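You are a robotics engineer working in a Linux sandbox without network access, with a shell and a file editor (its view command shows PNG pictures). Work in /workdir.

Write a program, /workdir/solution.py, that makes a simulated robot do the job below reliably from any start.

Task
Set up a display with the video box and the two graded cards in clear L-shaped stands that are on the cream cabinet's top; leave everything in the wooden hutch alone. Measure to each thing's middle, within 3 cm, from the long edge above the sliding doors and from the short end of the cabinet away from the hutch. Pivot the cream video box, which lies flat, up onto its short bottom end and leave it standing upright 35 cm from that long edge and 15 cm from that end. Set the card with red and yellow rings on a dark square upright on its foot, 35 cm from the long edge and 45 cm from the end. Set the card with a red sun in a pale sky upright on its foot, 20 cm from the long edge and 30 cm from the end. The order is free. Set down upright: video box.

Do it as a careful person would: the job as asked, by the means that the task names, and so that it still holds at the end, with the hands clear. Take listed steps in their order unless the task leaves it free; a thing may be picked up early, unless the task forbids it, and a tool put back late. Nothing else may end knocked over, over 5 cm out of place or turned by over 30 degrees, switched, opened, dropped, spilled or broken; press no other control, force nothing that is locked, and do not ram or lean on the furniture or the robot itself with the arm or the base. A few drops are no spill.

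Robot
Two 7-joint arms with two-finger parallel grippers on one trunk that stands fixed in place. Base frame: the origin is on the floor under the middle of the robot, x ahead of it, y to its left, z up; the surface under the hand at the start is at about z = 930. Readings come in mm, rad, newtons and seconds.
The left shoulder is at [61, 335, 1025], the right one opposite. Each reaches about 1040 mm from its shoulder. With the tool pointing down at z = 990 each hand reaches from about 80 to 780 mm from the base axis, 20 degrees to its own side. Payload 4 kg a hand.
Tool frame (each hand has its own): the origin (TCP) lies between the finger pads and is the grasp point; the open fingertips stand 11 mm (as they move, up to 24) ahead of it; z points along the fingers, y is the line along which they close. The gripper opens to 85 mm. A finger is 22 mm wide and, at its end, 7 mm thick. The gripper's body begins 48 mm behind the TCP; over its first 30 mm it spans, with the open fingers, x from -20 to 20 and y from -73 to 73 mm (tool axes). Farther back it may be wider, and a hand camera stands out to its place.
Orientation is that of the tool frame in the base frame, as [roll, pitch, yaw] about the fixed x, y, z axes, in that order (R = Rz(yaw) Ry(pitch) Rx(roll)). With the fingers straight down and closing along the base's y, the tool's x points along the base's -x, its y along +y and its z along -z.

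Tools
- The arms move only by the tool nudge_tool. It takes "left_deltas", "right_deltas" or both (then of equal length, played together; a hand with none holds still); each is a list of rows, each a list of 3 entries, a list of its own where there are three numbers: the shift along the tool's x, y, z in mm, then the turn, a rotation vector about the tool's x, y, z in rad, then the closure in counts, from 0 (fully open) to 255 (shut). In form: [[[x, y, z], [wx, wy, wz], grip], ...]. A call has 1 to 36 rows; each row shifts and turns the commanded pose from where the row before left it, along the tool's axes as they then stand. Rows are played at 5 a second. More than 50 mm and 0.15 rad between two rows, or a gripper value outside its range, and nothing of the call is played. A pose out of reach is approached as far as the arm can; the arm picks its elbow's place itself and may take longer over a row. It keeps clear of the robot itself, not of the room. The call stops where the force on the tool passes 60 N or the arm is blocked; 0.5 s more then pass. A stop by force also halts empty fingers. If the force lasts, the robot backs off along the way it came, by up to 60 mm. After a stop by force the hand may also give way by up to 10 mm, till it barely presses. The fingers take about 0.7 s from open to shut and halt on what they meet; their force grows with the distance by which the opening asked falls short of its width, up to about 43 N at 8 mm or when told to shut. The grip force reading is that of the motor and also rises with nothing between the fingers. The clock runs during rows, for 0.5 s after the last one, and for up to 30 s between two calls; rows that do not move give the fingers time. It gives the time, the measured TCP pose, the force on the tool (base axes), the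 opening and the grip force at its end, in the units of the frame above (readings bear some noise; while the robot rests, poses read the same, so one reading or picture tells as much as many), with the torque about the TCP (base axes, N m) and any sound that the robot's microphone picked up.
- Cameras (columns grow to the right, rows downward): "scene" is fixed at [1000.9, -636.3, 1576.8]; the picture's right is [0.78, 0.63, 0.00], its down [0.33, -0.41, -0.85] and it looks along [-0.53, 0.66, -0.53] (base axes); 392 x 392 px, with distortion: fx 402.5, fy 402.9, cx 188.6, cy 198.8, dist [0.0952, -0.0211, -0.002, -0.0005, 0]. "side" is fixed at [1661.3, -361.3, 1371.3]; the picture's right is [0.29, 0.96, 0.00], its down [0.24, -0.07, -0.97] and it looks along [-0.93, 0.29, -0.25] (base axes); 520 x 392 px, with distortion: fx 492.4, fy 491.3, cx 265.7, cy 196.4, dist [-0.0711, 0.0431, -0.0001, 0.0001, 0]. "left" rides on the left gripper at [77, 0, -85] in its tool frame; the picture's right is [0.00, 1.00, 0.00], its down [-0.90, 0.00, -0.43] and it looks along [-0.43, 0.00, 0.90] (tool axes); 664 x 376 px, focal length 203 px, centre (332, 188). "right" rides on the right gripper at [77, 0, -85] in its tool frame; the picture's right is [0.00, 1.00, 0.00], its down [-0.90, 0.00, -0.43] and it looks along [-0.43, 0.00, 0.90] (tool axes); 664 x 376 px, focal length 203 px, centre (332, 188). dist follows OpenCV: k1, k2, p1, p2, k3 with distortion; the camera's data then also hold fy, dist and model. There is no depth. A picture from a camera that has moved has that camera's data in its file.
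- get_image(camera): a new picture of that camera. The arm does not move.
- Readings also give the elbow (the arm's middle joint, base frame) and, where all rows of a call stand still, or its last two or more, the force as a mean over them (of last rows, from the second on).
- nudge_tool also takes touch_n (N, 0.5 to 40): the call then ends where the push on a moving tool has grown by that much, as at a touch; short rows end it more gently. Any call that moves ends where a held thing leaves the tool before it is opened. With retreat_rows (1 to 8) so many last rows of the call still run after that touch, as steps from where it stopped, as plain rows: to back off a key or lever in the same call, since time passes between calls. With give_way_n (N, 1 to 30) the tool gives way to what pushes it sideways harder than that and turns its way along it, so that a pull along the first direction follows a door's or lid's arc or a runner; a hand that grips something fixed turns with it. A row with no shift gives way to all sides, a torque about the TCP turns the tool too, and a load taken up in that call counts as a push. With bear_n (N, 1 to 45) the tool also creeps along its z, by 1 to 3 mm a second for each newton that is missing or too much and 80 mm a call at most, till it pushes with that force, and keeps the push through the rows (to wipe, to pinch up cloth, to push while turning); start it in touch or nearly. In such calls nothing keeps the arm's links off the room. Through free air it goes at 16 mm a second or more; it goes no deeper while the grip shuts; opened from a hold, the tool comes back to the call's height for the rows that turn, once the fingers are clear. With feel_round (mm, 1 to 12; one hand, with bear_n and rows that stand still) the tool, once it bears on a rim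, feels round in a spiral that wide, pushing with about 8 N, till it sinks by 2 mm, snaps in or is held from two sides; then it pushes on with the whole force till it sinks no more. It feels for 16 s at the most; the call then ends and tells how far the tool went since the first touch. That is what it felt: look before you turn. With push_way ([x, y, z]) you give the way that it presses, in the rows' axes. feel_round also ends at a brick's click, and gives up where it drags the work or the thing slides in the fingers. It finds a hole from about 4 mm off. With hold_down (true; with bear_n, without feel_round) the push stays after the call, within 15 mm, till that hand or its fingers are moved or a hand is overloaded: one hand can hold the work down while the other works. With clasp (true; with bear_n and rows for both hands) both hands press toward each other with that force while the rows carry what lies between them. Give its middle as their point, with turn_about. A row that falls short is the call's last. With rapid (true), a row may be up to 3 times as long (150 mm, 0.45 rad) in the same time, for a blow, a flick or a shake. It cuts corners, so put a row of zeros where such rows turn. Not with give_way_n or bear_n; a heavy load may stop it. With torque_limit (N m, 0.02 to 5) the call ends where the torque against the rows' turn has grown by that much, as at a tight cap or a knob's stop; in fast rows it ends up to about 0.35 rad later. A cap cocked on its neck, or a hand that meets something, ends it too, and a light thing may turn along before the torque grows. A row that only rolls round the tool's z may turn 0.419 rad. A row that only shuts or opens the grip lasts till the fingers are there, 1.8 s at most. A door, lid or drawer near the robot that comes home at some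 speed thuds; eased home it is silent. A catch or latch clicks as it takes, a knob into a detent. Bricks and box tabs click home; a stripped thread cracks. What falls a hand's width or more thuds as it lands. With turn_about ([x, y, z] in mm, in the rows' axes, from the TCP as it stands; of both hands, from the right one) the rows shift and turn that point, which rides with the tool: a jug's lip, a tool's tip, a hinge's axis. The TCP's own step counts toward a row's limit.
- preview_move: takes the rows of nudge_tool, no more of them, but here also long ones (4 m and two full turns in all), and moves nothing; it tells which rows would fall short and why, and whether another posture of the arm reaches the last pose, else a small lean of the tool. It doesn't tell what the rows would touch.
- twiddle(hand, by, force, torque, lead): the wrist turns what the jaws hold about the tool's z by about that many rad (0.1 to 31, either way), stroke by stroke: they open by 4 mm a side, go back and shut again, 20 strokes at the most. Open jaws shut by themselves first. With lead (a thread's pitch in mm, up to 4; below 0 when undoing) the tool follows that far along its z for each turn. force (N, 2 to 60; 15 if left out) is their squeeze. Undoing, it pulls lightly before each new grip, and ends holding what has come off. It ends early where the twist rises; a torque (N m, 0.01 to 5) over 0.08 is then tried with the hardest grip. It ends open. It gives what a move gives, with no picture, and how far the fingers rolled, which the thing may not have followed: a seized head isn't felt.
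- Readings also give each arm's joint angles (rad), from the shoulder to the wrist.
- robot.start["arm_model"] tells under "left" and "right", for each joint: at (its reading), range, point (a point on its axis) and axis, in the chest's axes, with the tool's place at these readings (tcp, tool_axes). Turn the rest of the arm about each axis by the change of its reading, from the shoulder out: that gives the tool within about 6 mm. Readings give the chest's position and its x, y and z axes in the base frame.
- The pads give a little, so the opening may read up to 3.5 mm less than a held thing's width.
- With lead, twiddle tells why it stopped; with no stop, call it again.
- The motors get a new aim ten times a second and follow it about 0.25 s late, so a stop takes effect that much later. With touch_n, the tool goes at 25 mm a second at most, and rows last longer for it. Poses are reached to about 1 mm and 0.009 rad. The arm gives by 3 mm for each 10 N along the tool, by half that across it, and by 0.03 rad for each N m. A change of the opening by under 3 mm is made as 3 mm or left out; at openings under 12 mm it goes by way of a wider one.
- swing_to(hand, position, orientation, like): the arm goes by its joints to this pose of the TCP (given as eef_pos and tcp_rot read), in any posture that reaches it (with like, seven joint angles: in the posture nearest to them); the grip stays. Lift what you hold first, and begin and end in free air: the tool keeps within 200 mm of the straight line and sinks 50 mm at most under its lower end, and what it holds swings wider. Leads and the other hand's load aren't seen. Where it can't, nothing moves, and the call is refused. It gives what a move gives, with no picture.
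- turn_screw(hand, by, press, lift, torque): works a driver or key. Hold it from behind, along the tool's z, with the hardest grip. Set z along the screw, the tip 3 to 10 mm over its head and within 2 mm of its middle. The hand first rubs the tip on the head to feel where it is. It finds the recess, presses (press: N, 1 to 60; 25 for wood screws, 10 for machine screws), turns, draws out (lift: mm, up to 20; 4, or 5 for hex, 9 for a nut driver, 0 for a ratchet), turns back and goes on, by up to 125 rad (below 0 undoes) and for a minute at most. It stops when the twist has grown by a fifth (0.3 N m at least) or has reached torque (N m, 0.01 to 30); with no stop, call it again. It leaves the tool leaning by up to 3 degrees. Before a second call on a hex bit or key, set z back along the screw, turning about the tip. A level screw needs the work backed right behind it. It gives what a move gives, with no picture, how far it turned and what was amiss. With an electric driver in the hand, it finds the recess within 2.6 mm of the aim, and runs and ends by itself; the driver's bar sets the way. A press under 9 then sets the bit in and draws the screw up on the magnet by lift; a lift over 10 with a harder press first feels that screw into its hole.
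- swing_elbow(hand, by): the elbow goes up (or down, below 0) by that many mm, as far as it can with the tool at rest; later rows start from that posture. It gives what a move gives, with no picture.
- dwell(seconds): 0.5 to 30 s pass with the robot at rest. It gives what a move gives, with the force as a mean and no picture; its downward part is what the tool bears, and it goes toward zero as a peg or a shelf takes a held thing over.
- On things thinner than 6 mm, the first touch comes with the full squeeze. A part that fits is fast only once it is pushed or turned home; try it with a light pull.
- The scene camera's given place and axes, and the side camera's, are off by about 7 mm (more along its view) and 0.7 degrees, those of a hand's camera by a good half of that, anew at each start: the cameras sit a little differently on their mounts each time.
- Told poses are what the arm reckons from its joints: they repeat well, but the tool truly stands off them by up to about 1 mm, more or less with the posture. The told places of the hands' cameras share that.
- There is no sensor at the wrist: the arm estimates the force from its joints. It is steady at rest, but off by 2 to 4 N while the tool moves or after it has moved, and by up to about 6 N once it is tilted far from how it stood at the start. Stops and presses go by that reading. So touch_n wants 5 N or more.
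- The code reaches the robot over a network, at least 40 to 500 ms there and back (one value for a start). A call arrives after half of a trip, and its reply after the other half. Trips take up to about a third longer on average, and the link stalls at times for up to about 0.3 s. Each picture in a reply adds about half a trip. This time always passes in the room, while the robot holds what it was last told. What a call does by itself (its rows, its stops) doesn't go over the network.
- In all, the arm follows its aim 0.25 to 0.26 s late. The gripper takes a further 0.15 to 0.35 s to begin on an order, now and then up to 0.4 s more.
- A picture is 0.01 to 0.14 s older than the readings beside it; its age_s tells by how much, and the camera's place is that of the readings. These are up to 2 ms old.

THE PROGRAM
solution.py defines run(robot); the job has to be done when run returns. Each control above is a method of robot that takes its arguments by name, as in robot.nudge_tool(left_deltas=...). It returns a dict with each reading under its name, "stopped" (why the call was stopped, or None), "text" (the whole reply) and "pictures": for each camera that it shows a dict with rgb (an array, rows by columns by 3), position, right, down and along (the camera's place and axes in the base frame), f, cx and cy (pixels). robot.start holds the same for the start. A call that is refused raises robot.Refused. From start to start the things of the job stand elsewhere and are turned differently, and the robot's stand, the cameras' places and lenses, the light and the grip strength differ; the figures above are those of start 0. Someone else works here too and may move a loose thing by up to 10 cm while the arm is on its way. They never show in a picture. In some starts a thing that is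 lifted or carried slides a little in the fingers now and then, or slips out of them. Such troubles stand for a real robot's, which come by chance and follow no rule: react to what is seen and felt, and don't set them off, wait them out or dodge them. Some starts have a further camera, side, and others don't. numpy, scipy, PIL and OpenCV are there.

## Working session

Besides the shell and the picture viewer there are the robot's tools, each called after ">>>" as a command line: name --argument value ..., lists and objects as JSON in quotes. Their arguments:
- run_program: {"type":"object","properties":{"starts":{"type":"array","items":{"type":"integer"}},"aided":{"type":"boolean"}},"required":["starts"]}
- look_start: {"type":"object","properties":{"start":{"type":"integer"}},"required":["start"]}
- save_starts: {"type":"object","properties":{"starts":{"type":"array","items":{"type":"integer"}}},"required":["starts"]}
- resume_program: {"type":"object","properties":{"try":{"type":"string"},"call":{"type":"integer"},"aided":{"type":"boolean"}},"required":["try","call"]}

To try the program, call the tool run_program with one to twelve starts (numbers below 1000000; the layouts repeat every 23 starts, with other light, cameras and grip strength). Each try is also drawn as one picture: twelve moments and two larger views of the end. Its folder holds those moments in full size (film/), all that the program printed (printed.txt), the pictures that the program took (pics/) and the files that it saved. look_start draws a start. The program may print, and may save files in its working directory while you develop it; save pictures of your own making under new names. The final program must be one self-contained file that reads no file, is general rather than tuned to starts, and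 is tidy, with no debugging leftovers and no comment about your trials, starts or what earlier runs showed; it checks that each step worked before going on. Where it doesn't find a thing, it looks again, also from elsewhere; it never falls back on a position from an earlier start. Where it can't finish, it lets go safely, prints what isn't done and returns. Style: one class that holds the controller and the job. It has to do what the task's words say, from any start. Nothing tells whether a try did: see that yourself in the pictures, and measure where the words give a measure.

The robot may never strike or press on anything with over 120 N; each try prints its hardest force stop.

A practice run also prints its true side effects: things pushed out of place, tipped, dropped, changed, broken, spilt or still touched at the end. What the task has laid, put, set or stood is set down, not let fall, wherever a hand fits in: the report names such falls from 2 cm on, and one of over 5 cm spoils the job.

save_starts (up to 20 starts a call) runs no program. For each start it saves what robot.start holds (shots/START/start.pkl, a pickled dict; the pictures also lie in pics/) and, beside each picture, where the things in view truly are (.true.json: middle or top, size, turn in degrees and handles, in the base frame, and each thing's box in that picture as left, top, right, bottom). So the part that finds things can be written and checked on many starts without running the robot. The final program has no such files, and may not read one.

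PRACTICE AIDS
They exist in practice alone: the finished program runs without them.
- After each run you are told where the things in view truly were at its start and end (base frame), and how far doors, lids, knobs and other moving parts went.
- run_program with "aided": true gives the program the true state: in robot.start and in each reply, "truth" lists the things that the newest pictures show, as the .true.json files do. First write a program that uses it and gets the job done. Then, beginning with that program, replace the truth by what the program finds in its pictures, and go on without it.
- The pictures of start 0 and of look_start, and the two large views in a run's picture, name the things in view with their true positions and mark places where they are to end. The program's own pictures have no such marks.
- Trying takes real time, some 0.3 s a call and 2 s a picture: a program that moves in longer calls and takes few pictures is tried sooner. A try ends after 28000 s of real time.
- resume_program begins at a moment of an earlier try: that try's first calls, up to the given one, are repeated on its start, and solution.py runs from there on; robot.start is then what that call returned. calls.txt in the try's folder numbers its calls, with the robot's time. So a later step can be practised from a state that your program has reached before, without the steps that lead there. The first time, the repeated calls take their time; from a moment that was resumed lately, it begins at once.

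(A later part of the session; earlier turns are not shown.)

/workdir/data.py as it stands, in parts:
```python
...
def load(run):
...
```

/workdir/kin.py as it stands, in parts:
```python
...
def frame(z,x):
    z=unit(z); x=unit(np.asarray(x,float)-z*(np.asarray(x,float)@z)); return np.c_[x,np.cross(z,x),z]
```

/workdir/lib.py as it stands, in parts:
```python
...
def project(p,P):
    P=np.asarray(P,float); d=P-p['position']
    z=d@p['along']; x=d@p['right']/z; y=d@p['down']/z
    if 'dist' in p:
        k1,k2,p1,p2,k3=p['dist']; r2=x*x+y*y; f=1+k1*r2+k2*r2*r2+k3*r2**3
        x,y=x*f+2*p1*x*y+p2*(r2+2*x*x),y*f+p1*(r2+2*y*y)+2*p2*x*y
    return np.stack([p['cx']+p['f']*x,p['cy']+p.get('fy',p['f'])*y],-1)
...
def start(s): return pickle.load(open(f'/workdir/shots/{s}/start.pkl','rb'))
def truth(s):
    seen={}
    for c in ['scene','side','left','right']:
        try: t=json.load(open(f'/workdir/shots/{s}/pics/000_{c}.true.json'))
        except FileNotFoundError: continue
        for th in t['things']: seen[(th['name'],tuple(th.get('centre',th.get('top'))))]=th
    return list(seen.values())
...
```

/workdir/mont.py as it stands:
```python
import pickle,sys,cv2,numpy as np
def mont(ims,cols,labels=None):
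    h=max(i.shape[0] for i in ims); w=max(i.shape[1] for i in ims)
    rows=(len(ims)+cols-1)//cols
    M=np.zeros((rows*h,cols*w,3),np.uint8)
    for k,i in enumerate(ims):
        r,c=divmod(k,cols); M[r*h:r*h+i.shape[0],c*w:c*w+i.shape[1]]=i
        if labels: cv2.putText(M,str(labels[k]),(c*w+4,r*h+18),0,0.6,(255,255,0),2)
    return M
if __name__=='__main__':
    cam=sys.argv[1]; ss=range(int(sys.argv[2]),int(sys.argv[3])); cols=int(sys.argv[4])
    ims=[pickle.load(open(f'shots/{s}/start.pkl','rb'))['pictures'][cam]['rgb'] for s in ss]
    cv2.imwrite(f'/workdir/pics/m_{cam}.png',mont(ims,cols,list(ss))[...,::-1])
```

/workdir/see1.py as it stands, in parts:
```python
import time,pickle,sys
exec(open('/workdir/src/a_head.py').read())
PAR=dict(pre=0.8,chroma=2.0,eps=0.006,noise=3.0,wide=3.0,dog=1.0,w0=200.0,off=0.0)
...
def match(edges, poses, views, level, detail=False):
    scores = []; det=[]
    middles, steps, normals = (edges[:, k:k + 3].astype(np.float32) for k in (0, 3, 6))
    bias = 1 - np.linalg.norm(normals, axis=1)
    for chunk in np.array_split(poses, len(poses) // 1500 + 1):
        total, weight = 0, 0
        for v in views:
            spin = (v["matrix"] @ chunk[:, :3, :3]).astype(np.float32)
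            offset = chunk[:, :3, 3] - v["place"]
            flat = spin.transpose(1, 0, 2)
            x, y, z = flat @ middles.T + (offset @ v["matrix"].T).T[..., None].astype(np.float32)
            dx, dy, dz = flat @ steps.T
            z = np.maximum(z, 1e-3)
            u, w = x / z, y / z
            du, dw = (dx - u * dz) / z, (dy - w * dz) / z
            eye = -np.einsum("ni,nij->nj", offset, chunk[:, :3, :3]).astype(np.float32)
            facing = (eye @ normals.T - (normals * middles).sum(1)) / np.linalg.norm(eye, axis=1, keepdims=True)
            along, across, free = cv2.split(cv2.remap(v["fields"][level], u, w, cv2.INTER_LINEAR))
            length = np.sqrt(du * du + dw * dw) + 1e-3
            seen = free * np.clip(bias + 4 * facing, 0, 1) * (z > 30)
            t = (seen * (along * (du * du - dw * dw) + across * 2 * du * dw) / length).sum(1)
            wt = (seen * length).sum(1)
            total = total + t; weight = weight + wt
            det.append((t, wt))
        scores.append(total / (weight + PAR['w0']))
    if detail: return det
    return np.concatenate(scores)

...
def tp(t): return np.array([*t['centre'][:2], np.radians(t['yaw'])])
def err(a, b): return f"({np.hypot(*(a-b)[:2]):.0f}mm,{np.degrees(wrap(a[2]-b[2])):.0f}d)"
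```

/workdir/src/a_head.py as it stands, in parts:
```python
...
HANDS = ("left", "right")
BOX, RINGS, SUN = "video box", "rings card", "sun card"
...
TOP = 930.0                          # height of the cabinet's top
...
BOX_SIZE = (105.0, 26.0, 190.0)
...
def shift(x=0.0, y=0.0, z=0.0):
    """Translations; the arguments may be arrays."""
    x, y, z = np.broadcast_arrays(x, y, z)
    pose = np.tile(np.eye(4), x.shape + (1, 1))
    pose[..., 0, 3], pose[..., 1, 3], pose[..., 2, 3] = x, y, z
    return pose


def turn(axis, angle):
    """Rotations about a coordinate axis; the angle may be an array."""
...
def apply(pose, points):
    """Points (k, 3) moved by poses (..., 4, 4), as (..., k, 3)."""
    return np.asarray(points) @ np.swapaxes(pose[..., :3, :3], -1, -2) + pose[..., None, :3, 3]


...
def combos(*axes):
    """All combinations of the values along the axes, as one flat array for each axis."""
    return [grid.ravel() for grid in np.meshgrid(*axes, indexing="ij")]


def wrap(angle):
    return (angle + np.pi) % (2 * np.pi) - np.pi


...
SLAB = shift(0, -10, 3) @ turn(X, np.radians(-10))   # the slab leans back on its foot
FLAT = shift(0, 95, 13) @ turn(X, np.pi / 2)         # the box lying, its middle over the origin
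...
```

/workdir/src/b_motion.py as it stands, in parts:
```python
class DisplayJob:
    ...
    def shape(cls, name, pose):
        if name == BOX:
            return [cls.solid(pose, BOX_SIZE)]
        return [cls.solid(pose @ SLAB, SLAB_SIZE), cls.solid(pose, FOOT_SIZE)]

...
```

```bash
cd /workdir && cat > see2.py <<'EOF'
import time,pickle,sys
exec(open('/workdir/src/a_head.py').read())
PAR=dict(pre=0.8,chroma=2.0,eps=0.006,noise=3.0,wide=3.0,dog=1.0,w0=200.0,fine=0.8,tone=0.25,teps=0.06,t0=0.1,tblur=1.2,face=4.0)

def strokes(frame, corners, sided=False):
    corners = apply(frame, corners)
    pieces = []
    for a, b in zip(corners, corners[1:]):
        marks = np.linspace(a, b, int(np.linalg.norm(b - a) / 14) + 2)
        pieces += [(p, q, -frame[:3, 1] * sided) for p, q in zip(marks, marks[1:])]
    return pieces

def panel(frame, width, low, high, sided=True):
    h = width / 2
    return strokes(frame, [(-h, 0, low), (h, 0, low), (h, 0, high), (-h, 0, high), (-h, 0, low)], sided)

def cuboid(size):
    w, d, h = size
    out = []
    for k, (a, b) in enumerate([(w, d), (d, w)] * 2):
        out += panel(turn(Z, k * np.pi / 2) @ shift(y=-b / 2), a, 0, h)
    for z, s in ((h, -1), (0, 1)):
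        out += panel(shift(z=z) @ turn(X, s * np.pi / 2), w, -d / 2, d / 2)
    return out

def bands(frame, width, *rows, pitch=8):
    return [(*apply(frame, [(x, 0, z)])[0], *-frame[:3, 1], tone) for low, high, tone in rows
            for z in np.arange(low, high + 1, pitch) for x in np.linspace(-width / 2, width / 2, 4)]

BACK = turn(Z, np.pi); UP = turn(X, -np.pi / 2); FR = shift(y=-13)
BOX_EDGES = cuboid(BOX_SIZE) + panel(BACK @ FR, 83, 122, 152) + strokes(FR, [(-52, 0, 48), (52, 0, 48)], True)
CARD_EDGES = (panel(SLAB, 80, 0, 135, False) + panel(shift(z=2) @ UP, 60, -35, 35, False)
              + [p for side in (SLAB, SLAB @ BACK) for p in panel(side, 59, 27, 99) + panel(side, 68, 110, 130)])
CAB_EDGES = (strokes(np.eye(4), [(0, 660, 0), (0, 0, 0), (550, 0, 0), (550, 660, 0)])
             + strokes(shift(y=670), [(60, 0, 250), (60, 0, 0), (270, 0, 0), (270, 0, 250)], True))
def two(*rows): return [p for side in (SLAB, SLAB @ BACK) for p in bands(side, 44, *rows, (18, 18, .6), (113, 113, 1), (121, 121, .6))]
LOOKS = {BOX: (BOX_EDGES, bands(FR, 84, (12, 42, .85), (54, 70, 0), (100, 180, 1), pitch=14) + bands(FR, 84, (61, 61, 0))
               + bands(BACK @ FR, 70, (10, 114, .9), (164, 180, 1), pitch=16) + bands(BACK @ FR, 70, (127, 145, 0), pitch=6)),
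         RINGS: (CARD_EDGES, two((33, 92, 0))), SUN: (CARD_EDGES, two((32, 48, 0), (77, 94, 1))),
         'cab': (CAB_EDGES, bands(shift(275) @ UP, 500, (25, 645, 1), pitch=62) + bands(shift(165, 670), 160, (25, 250, 0), pitch=70)
                 + bands(shift(-35) @ UP, 20, (25, 645, 0), pitch=200)+ bands(shift(590) @ UP, 20, (25, 645, 0), pitch=200))}
LOOKS = {k: tuple(np.array(a, np.float32) for a in v) for k, v in LOOKS.items()}

def view(picture, fingers=True):
    rgb = picture["rgb"]
    lens = np.array([[picture["f"], 0, picture["cx"] - 0.5], [0, picture.get("fy", picture["f"]), picture["cy"] - 0.5], [0, 0, 1]])
    rows, cols = np.indices(rgb.shape[:2])
    free = np.ones(rgb.shape[:2], np.float32)
    if "dist" in picture:
        rgb, free = (cv2.undistort(im, lens, np.array(picture["dist"])) for im in (rgb, free))
    if fingers:
        aside = np.abs(cols - 332)
        free *= (rows < 214) | ((aside < 58) & (rows < 318)) | ((aside > 150) & (rows < 272))
    free = cv2.erode(np.floor(free), np.ones((5, 5)), borderValue=0)
    logs = np.log(cv2.GaussianBlur(rgb.astype(np.float32), (0, 0), PAR['pre']) + 20)
    c = PAR['chroma']
    mixed = logs @ np.float32([[1 / 3, c / 2, c], [1 / 3, c / 2, -c], [1 / 3, -c, 0]])
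    gx, gy = (cv2.Sobel(mixed, -1, k, 1 - k) / 8 for k in (1, 0))
    power = (gx * gx + gy * gy).sum(2)
    floor = PAR['eps'] ** 2 + PAR['noise'] ** 2 * np.percentile(power, 15)
    field = np.dstack([(gy * gy - gx * gx).sum(2), -2 * (gx * gy).sum(2)]) * (free / (power + floor))[..., None]
    fields = []
    for s in (4.0, 2.0, PAR['fine']):
        f = cv2.GaussianBlur(field, (0, 0), s) - PAR['dog'] * cv2.GaussianBlur(field, (0, 0), max(s, 2) * PAR['wide'])
        fields.append(np.dstack([f, cv2.GaussianBlur(logs[..., 2], (0, 0), PAR['tblur']), free]).astype(np.float32))
    return {"place": np.array(picture["position"]), "fields": fields, "floor": floor ** .5,
            "matrix": lens @ np.array([picture["right"], picture["down"], picture["along"]])}

def project(v, poses, points, normals):
    offset = poses[:, :3, 3] - v["place"]
    spin = np.float32(v["matrix"] @ poses[:, :3, :3]).transpose(1, 0, 2)
    x, y, z = spin @ points.T + np.float32(v["matrix"] @ offset.T)[..., None]
    eye = np.float32(-np.einsum("ni,nij->nj", offset, poses[:, :3, :3]))
    facing = (eye @ normals.T - (normals * points).sum(1)) / np.linalg.norm(eye, axis=1, keepdims=True)
    facing += 1 - np.linalg.norm(normals, axis=1)
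    z = np.maximum(z, 30)
    return x / z, y / z, np.clip(facing, 0, 1) * (z > 30), z

def edge_fit(edges, poses, views, level):
    total, weight = 0, PAR['w0']
    for v in views:
        (u0, v0, facing, _), (u1, v1, _, _) = (project(v, poses, edges[:, k], edges[:, 2]) for k in (0, 1))
        along, across, _, free = cv2.split(cv2.remap(v["fields"][level], (u0 + u1) / 2, (v0 + v1) / 2, cv2.INTER_LINEAR))
        du, dv = u1 - u0, v1 - v0
        length = np.hypot(du, dv) + 1e-3
        seen = free * np.minimum(PAR['face'] * facing, 1)
        total += (seen * (along * (du * du - dv * dv) + across * 2 * du * dv) / length).sum(1)
        weight += (seen * length).sum(1)
    return total / weight

def tone_fit(marks, poses, views):
    total, weight = 0, PAR['t0']
    for v in views:
        u, w, facing, z = project(v, poses, marks[:, :3], marks[:, 3:6])
        _, _, blue, free = cv2.split(cv2.remap(v["fields"][2], u, w, cv2.INTER_LINEAR))
        seen = np.floor(free + .01) * np.clip(facing - 0.12, 0, 0.5) * 4 / len(marks)
        amount = seen.sum(1) + 1e-6
        tone, blue = (a - ((a * seen).sum(1) / amount)[:, None] for a in (marks[:, 6], blue))
        tt, tb, bb = ((seen * a).sum(1) / amount for a in (tone * tone, tone * blue, blue * blue))
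        total += amount * tb / np.sqrt(bb + PAR['teps'] ** 2)
        weight += amount * np.sqrt(tt)
    return total / weight

def match(name, poses, views, level):
    edges, marks = LOOKS[name]
    return np.concatenate([edge_fit(edges[::1 + (level == 0)], chunk, views, level) + PAR['tone'] * tone_fit(marks, chunk, views)
                           for chunk in np.array_split(poses, len(poses) // 1500 + 1)])

def posed(spots, base=np.eye(4)):
    return shift(spots[:, 0], spots[:, 1], TOP) @ turn(Z, spots[:, 2]) @ base

def distinct(spots, scores, count, apart, turned=0.3):
    keep = []
    order = np.argsort(-scores)[:4000]
    while len(order) and len(keep) < count:
        keep.append(order[0])
        gap = spots[order] - spots[order[0]]
        order = order[(np.hypot(gap[:, 0], gap[:, 1]) > apart) | (np.abs(wrap(gap[:, 2])) > turned)]
    return np.array(keep)

def search(name, views, spots, step, base=np.eye(4), counts=(40, 20, 20, 20)):
    scores = match(name, posed(spots, base), views, 0)
    around = np.stack(combos([-1, 0, 1], [-1, 0, 1], [-1, 0, 1]), 1) * step
    for level, count, size in zip((1, 2, 2, 2), counts, (0.5, 0.25, 0.15, 0.08)):
        spots = spots[distinct(spots, scores, count, 15)]
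        for _ in range(2):
            trial = spots[:, None] + around * size
            scores = match(name, posed(trial.reshape(-1, 3), base), views, level).reshape(len(spots), -1)
            spots, scores = trial[np.arange(len(spots)), scores.argmax(1)], scores.max(1)
    keep = distinct(spots, scores, 20, 15)
    return spots[keep], scores[keep]

def tp(t): return np.array([*t['centre'][:2], np.radians(t['yaw'])])
def err(a, b): return f"({np.hypot(*(a-b)[:2]):.0f}mm,{np.degrees(wrap(a[2]-b[2])):.0f}d)"
EOF
cat > t3.py <<'EOF'
from see2 import *
from lib import start,truth
D=pickle.load(open('d1.pkl','rb'))
def summ(name,sp,sc,t,V,base=np.eye(4)):
    d=np.hypot(*(sp-t)[:,:2].T); a=np.abs(wrap(sp[:,2]-t[2]))
    good=(d<13)&(a<0.2); near=~good&(d<50); far=d>=50
    f=lambda m: sc[m].max() if m.any() else 0
    k=np.argmax(good)
    return f"{name[:4]} {f(good):.2f}{err(sp[k],t)} t{tone_fit(LOOKS[name][1],posed(sp[k:k+1],base),V)[0]:.2f} near {f(near):.2f} far {f(far):.2f}"
for s in range(40):
    st=start(s); b=[t for t in truth(s) if t['name']=='video box'][0]; c=np.array([b['centre'][0]-60,b['centre'][1]-180,0])
    V=[view(p,n in HANDS) for n,p in st['pictures'].items()]
    out=[]
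    for W in (V,V[:3]):
        grid=np.stack(combos(np.arange(100,700,14.),np.arange(-700,100,14.),np.radians(np.arange(-18,19,3))),1)
        sp,sc=search('cab',W,grid,np.array([14,14,0.05]))
        out+=[f"{x:.2f}{err(p,c)}" for p,x in list(zip(sp,sc))[:2]]+[f"far {max([0]+list(sc[np.hypot(*(sp-c)[:,:2].T)>60])):.2f} |"]
    print(s,' '.join(out))
for d in D:
    for s in d['surveys'][:1]+d['surveys'][-1:]:
        V=[view(p) for p in s['pics']]; T=s['truth']; c=d['corner']; t0=time.time()
        print(d['run'][14:],s['n'],end=' ')
        grid=np.stack(combos(c[0]+np.arange(-10,550,12.),c[1]+np.arange(10,650,12.),np.radians(np.arange(0,360,15))),1)
        flat=T['box']['tilt']>45
        sp,sc=search(BOX,V,grid,np.array([12,12,0.2]),FLAT if flat else np.eye(4))
        print(summ(BOX,sp,sc,tp(T['box']),V,FLAT if flat else np.eye(4)),'other %.2f'%search(BOX,V,grid,np.array([12,12,0.2]),np.eye(4) if flat else FLAT)[1][0],end=' | ')
        for n,t in zip((RINGS,SUN),T['cards']):
            sp,sc=search(n,V,grid,np.array([12,12,0.3]))
            print(summ(n,sp,sc,tp(t),V),end=' | ')
        print(f'{time.time()-t0:.0f}s',flush=True)
EOF
timeout 578 python t3.py
```

```text
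0 0.35(10mm,-1d) 0.33(13mm,-1d) far 0.26 | 0.33(27mm,0d) 0.28(31mm,-5d) far 0.25 |
1 0.43(2mm,0d) 0.35(38mm,0d) far 0.31 | 0.39(5mm,0d) 0.35(16mm,0d) far 0.33 |
2 0.36(2mm,1d) 0.34(21mm,2d) far 0.24 | 0.45(2mm,1d) 0.35(17mm,2d) far 0.31 |
3 0.46(7mm,-0d) 0.40(37mm,-0d) far 0.35 | 0.42(21mm,1d) 0.40(31mm,0d) far 0.37 |
4 0.41(5mm,0d) 0.37(25mm,-0d) far 0.34 | 0.40(5mm,0d) 0.38(25mm,0d) far 0.34 |
5 0.39(4mm,1d) 0.37(29mm,0d) far 0.34 | 0.44(1mm,0d) 0.40(222mm,0d) far 0.40 |
6 0.44(7mm,1d) 0.34(37mm,1d) far 0.30 | 0.42(7mm,1d) 0.36(13mm,1d) far 0.31 |
7 0.45(2mm,-0d) 0.38(18mm,0d) far 0.32 | 0.39(20mm,0d) 0.31(30mm,0d) far 0.26 |
8 0.50(2mm,0d) 0.38(34mm,0d) far 0.36 | 0.47(3mm,0d) 0.37(240mm,0d) far 0.37 |
9 0.40(5mm,1d) 0.35(20mm,-1d) far 0.33 | 0.33(246mm,0d) 0.32(21mm,-1d) far 0.33 |
10 0.48(4mm,1d) 0.35(37mm,0d) far 0.32 | 0.54(4mm,0d) 0.42(244mm,0d) far 0.42 |
11 0.36(5mm,-0d) 0.30(18mm,2d) far 0.28 | 0.33(30mm,0d) 0.28(70mm,1d) far 0.28 |
12 0.38(5mm,1d) 0.35(21mm,1d) far 0.29 | 0.41(5mm,1d) 0.33(28mm,1d) far 0.32 |
13 0.37(4mm,1d) 0.30(25mm,3d) far 0.27 | 0.38(3mm,1d) 0.34(18mm,-0d) far 0.32 |
14 0.55(4mm,0d) 0.44(36mm,-0d) far 0.41 | 0.49(2mm,0d) 0.40(221mm,-0d) far 0.40 |
15 0.37(13mm,0d) 0.29(15mm,3d) far 0.24 | 0.40(2mm,0d) 0.36(21mm,-1d) far 0.29 |
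16 0.48(4mm,-0d) 0.38(31mm,-1d) far 0.36 | 0.44(2mm,-0d) 0.39(247mm,-1d) far 0.39 |
17 0.41(13mm,-0d) 0.33(56mm,-1d) far 0.30 | 0.34(232mm,-0d) 0.34(42mm,0d) far 0.34 |
18 0.41(14mm,0d) 0.41(243mm,0d) far 0.41 | 0.45(8mm,-1d) 0.42(37mm,-0d) far 0.39 |
19 0.44(2mm,0d) 0.32(22mm,3d) far 0.29 | 0.36(8mm,0d) 0.33(26mm,-2d) far 0.27 |
20 0.42(6mm,0d) 0.31(46mm,-0d) far 0.31 | 0.50(5mm,0d) 0.39(34mm,0d) far 0.39 |
21 0.37(3mm,0d) 0.29(41mm,-3d) far 0.27 | 0.47(3mm,0d) 0.35(245mm,0d) far 0.35 |
22 0.33(17mm,-0d) 0.29(29mm,1d) far 0.26 | 0.37(5mm,0d) 0.30(20mm,2d) far 0.29 |
23 0.38(10mm,1d) 0.38(26mm,1d) far 0.33 | 0.40(27mm,1d) 0.38(8mm,1d) far 0.37 |
24 0.46(9mm,0d) 0.39(22mm,-0d) far 0.39 | 0.43(9mm,0d) 0.42(242mm,0d) far 0.42 |
25 0.42(2mm,-0d) 0.33(26mm,2d) far 0.32 | 0.37(3mm,-0d) 0.32(27mm,2d) far 0.30 |
26 0.34(8mm,0d) 0.31(21mm,-2d) far 0.25 | 0.34(8mm,0d) 0.33(18mm,-1d) far 0.28 |
27 0.46(4mm,0d) 0.35(95mm,0d) far 0.35 | 0.50(2mm,0d) 0.42(239mm,0d) far 0.42 |
28 0.50(10mm,1d) 0.41(21mm,2d) far 0.38 | 0.52(11mm,0d) 0.40(41mm,-0d) far 0.40 |
29 0.44(5mm,0d) 0.37(37mm,0d) far 0.34 | 0.40(7mm,0d) 0.36(49mm,0d) far 0.35 |
30 0.35(6mm,0d) 0.31(37mm,0d) far 0.29 | 0.40(5mm,0d) 0.32(236mm,0d) far 0.32 |
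31 0.34(16mm,0d) 0.31(16mm,2d) far 0.26 | 0.34(8mm,0d) 0.33(245mm,0d) far 0.33 |
32 0.41(5mm,-0d) 0.31(31mm,2d) far 0.29 | 0.37(7mm,0d) 0.33(28mm,1d) far 0.28 |
33 0.34(22mm,1d) 0.27(48mm,-5d) far 0.24 | 0.33(13mm,0d) 0.29(28mm,0d) far 0.28 |
34 0.40(2mm,0d) 0.35(21mm,-1d) far 0.27 | 0.33(2mm,0d) 0.33(23mm,-0d) far 0.26 |
35 0.43(3mm,-0d) 0.32(23mm,-0d) far 0.29 | 0.44(2mm,0d) 0.34(31mm,0d) far 0.31 |
36 0.43(13mm,0d) 0.37(100mm,0d) far 0.37 | 0.48(13mm,0d) 0.41(258mm,-0d) far 0.41 |
37 0.38(7mm,0d) 0.30(24mm,2d) far 0.27 | 0.46(7mm,0d) 0.34(26mm,-2d) far 0.34 |
38 0.48(3mm,-0d) 0.35(30mm,-0d) far 0.32 | 0.43(4mm,0d) 0.31(32mm,0d) far 0.30 |
39 0.46(8mm,0d) 0.35(27mm,-1d) far 0.32 | 0.41(8mm,0d) 0.36(251mm,-0d) far 0.36 |
1 3 vide 0.61(1mm,0d) t0.91 near 0.28 far 0.42 other 0.24 | ring 0.48(0mm,2d) t0.78 near 0.26 far 0.33 | sun  0.44(3mm,1d) t0.78 near 0.24 far 0.34 | 12s
1 110 vide 0.31(10mm,0d) t0.59 near 0.00 far 0.31 other 0.24 | ring 0.44(3mm,-0d) t0.67 near 0.21 far 0.31 | sun  0.41(4mm,2d) t0.75 near 0.24 far 0.29 | 13s
2 4 vide 0.52(2mm,0d) t0.90 near 0.28 far 0.43 other 0.26 | ring 0.29(1mm,2d) t0.39 near 0.00 far 0.31 | sun  0.41(7mm,3d) t0.75 near 0.19 far 0.26 | 14s
2 89 vide 0.42(9mm,1d) t0.79 near 0.27 far 0.27 other 0.22 | ring 0.41(2mm,-1d) t0.62 near 0.19 far 0.31 | sun  0.40(4mm,3d) t0.73 near 0.24 far 0.27 | 12s
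3 4 vide 0.50(4mm,-1d) t0.86 near 0.00 far 0.30 other 0.27 | ring 0.40(5mm,0d) t0.67 near 0.19 far 0.35 | sun  0.44(5mm,-1d) t0.74 near 0.33 far 0.25 | 11s
3 100 vide 0.33(3mm,3d) t0.72 near 0.23 far 0.30 other 0.23 | ring 0.41(5mm,-1d) t0.68 near 0.23 far 0.33 | sun  0.45(2mm,0d) t0.79 near 0.26 far 0.29 | 13s
4 5 vide 0.40(4mm,-2d) t0.86 near 0.00 far 0.34 other 0.26 | ring 0.37(2mm,-1d) t0.55 near 0.19 far 0.38 | sun  0.49(2mm,-4d) t0.75 near 0.24 far 0.29 | 15s
4 100 vide 0.46(2mm,0d) t0.81 near 0.30 far 0.25 other 0.22 | ring 0.42(3mm,-4d) t0.72 near 0.19 far 0.36 | sun  0.50(4mm,-1d) t0.78 near 0.26 far 0.29 | 15s
5 3 vide 0.53(3mm,0d) t0.90 near 0.23 far 0.36 other 0.27 | ring 0.45(1mm,-2d) t0.68 near 0.00 far 0.34 | sun  0.43(1mm,-3d) t0.60 near 0.00 far 0.33 | 13s
5 85 vide 0.44(1mm,-2d) t0.80 near 0.30 far 0.34 other 0.22 | ring 0.37(1mm,1d) t0.58 near 0.19 far 0.34 | sun  0.47(2mm,1d) t0.77 near 0.27 far 0.26 | 13s
6 3 vide 0.41(6mm,0d) t0.78 near 0.00 far 0.32 other 0.26 | ring 0.41(1mm,-0d) t0.77 near 0.00 far 0.29 | sun  0.43(6mm,2d) t0.78 near 0.27 far 0.25 | 12s
6 174 vide 0.46(6mm,-0d) t0.84 near 0.28 far 0.27 other 0.24 | ring 0.36(3mm,-2d) t0.59 near 0.00 far 0.29 | sun  0.41(7mm,-1d) t0.78 near 0.31 far 0.28 | 11s
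7 4 vide 0.43(0mm,0d) t0.86 near 0.22 far 0.35 other 0.26 | ring 0.41(2mm,-2d) t0.74 near 0.23 far 0.28 | sun  0.39(3mm,2d) t0.70 near 0.18 far 0.28 | 12s
7 126 vide 0.51(1mm,-1d) t0.81 near 0.34 far 0.25 other 0.22 | ring 0.42(3mm,-1d) t0.69 near 0.22 far 0.23 | sun  0.37(4mm,0d) t0.67 near 0.21 far 0.26 | 11s
8 3 vide 0.53(1mm,0d) t0.90 near 0.27 far 0.37 other 0.26 | ring 0.43(3mm,2d) t0.74 near 0.22 far 0.30 | sun  0.41(4mm,-1d) t0.72 near 0.18 far 0.32 | 10s
8 82 vide 0.43(3mm,-1d) t0.79 near 0.00 far 0.30 other 0.23 | ring 0.39(1mm,1d) t0.63 near 0.20 far 0.23 | sun  0.35(5mm,3d) t0.77 near 0.22 far 0.27 | 12s
9 3 vide 0.56(2mm,1d) t0.92 near 0.26 far 0.34 other 0.27 | ring 0.46(0mm,1d) t0.72 near 0.25 far 0.32 | sun  0.45(0mm,1d) t0.75 near 0.25 far 0.33 | 10s
9 87 vide 0.50(1mm,-0d) t0.79 near 0.28 far 0.24 other 0.23 | ring 0.46(2mm,2d) t0.69 near 0.26 far 0.37 | sun  0.47(1mm,0d) t0.73 near 0.26 far 0.31 | 11s
10 3 vide 0.52(4mm,2d) t0.90 near 0.23 far 0.27 other 0.28 | ring 0.46(4mm,2d) t0.69 near 0.23 far 0.36 | sun  0.46(2mm,1d) t0.83 near 0.29 far 0.31 | 10s
10 158 vide 0.39(3mm,1d) t0.76 near 0.26 far 0.30 other 0.22 | ring 0.48(6mm,3d) t0.75 near 0.26 far 0.31 | sun  0.43(4mm,1d) t0.80 near 0.22 far 0.34 | 12s
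11 4 vide 0.54(2mm,-1d) t0.91 near 0.23 far 0.39 other 0.23 | ring 0.45(4mm,-0d) t0.62 near 0.21 far 0.37 | sun  0.48(4mm,-2d) t0.78 near 0.26 far 0.25 | 11s
11 82 vide 0.55(3mm,-0d) t0.77 near 0.32 far 0.28 other 0.22 | ring 0.46(6mm,0d) t0.67 near 0.24 far 0.29 | sun  0.40(4mm,-0d) t0.67 near 0.20 far 0.35 | 12s
12 4 vide 0.46(4mm,0d) t0.79 near 0.21 far 0.30 other 0.28 | ring 0.47(4mm,0d) t0.74 near 0.33 far 0.33 | sun  0.44(6mm,1d) t0.71 near 0.24 far 0.30 | 11s
12 93 vide 0.37(3mm,0d) t0.69 near 0.23 far 0.28 other 0.21 | ring 0.43(5mm,1d) t0.81 near 0.27 far 0.27 | sun  0.39(4mm,-2d) t0.80 near 0.22 far 0.28 | 12s
```

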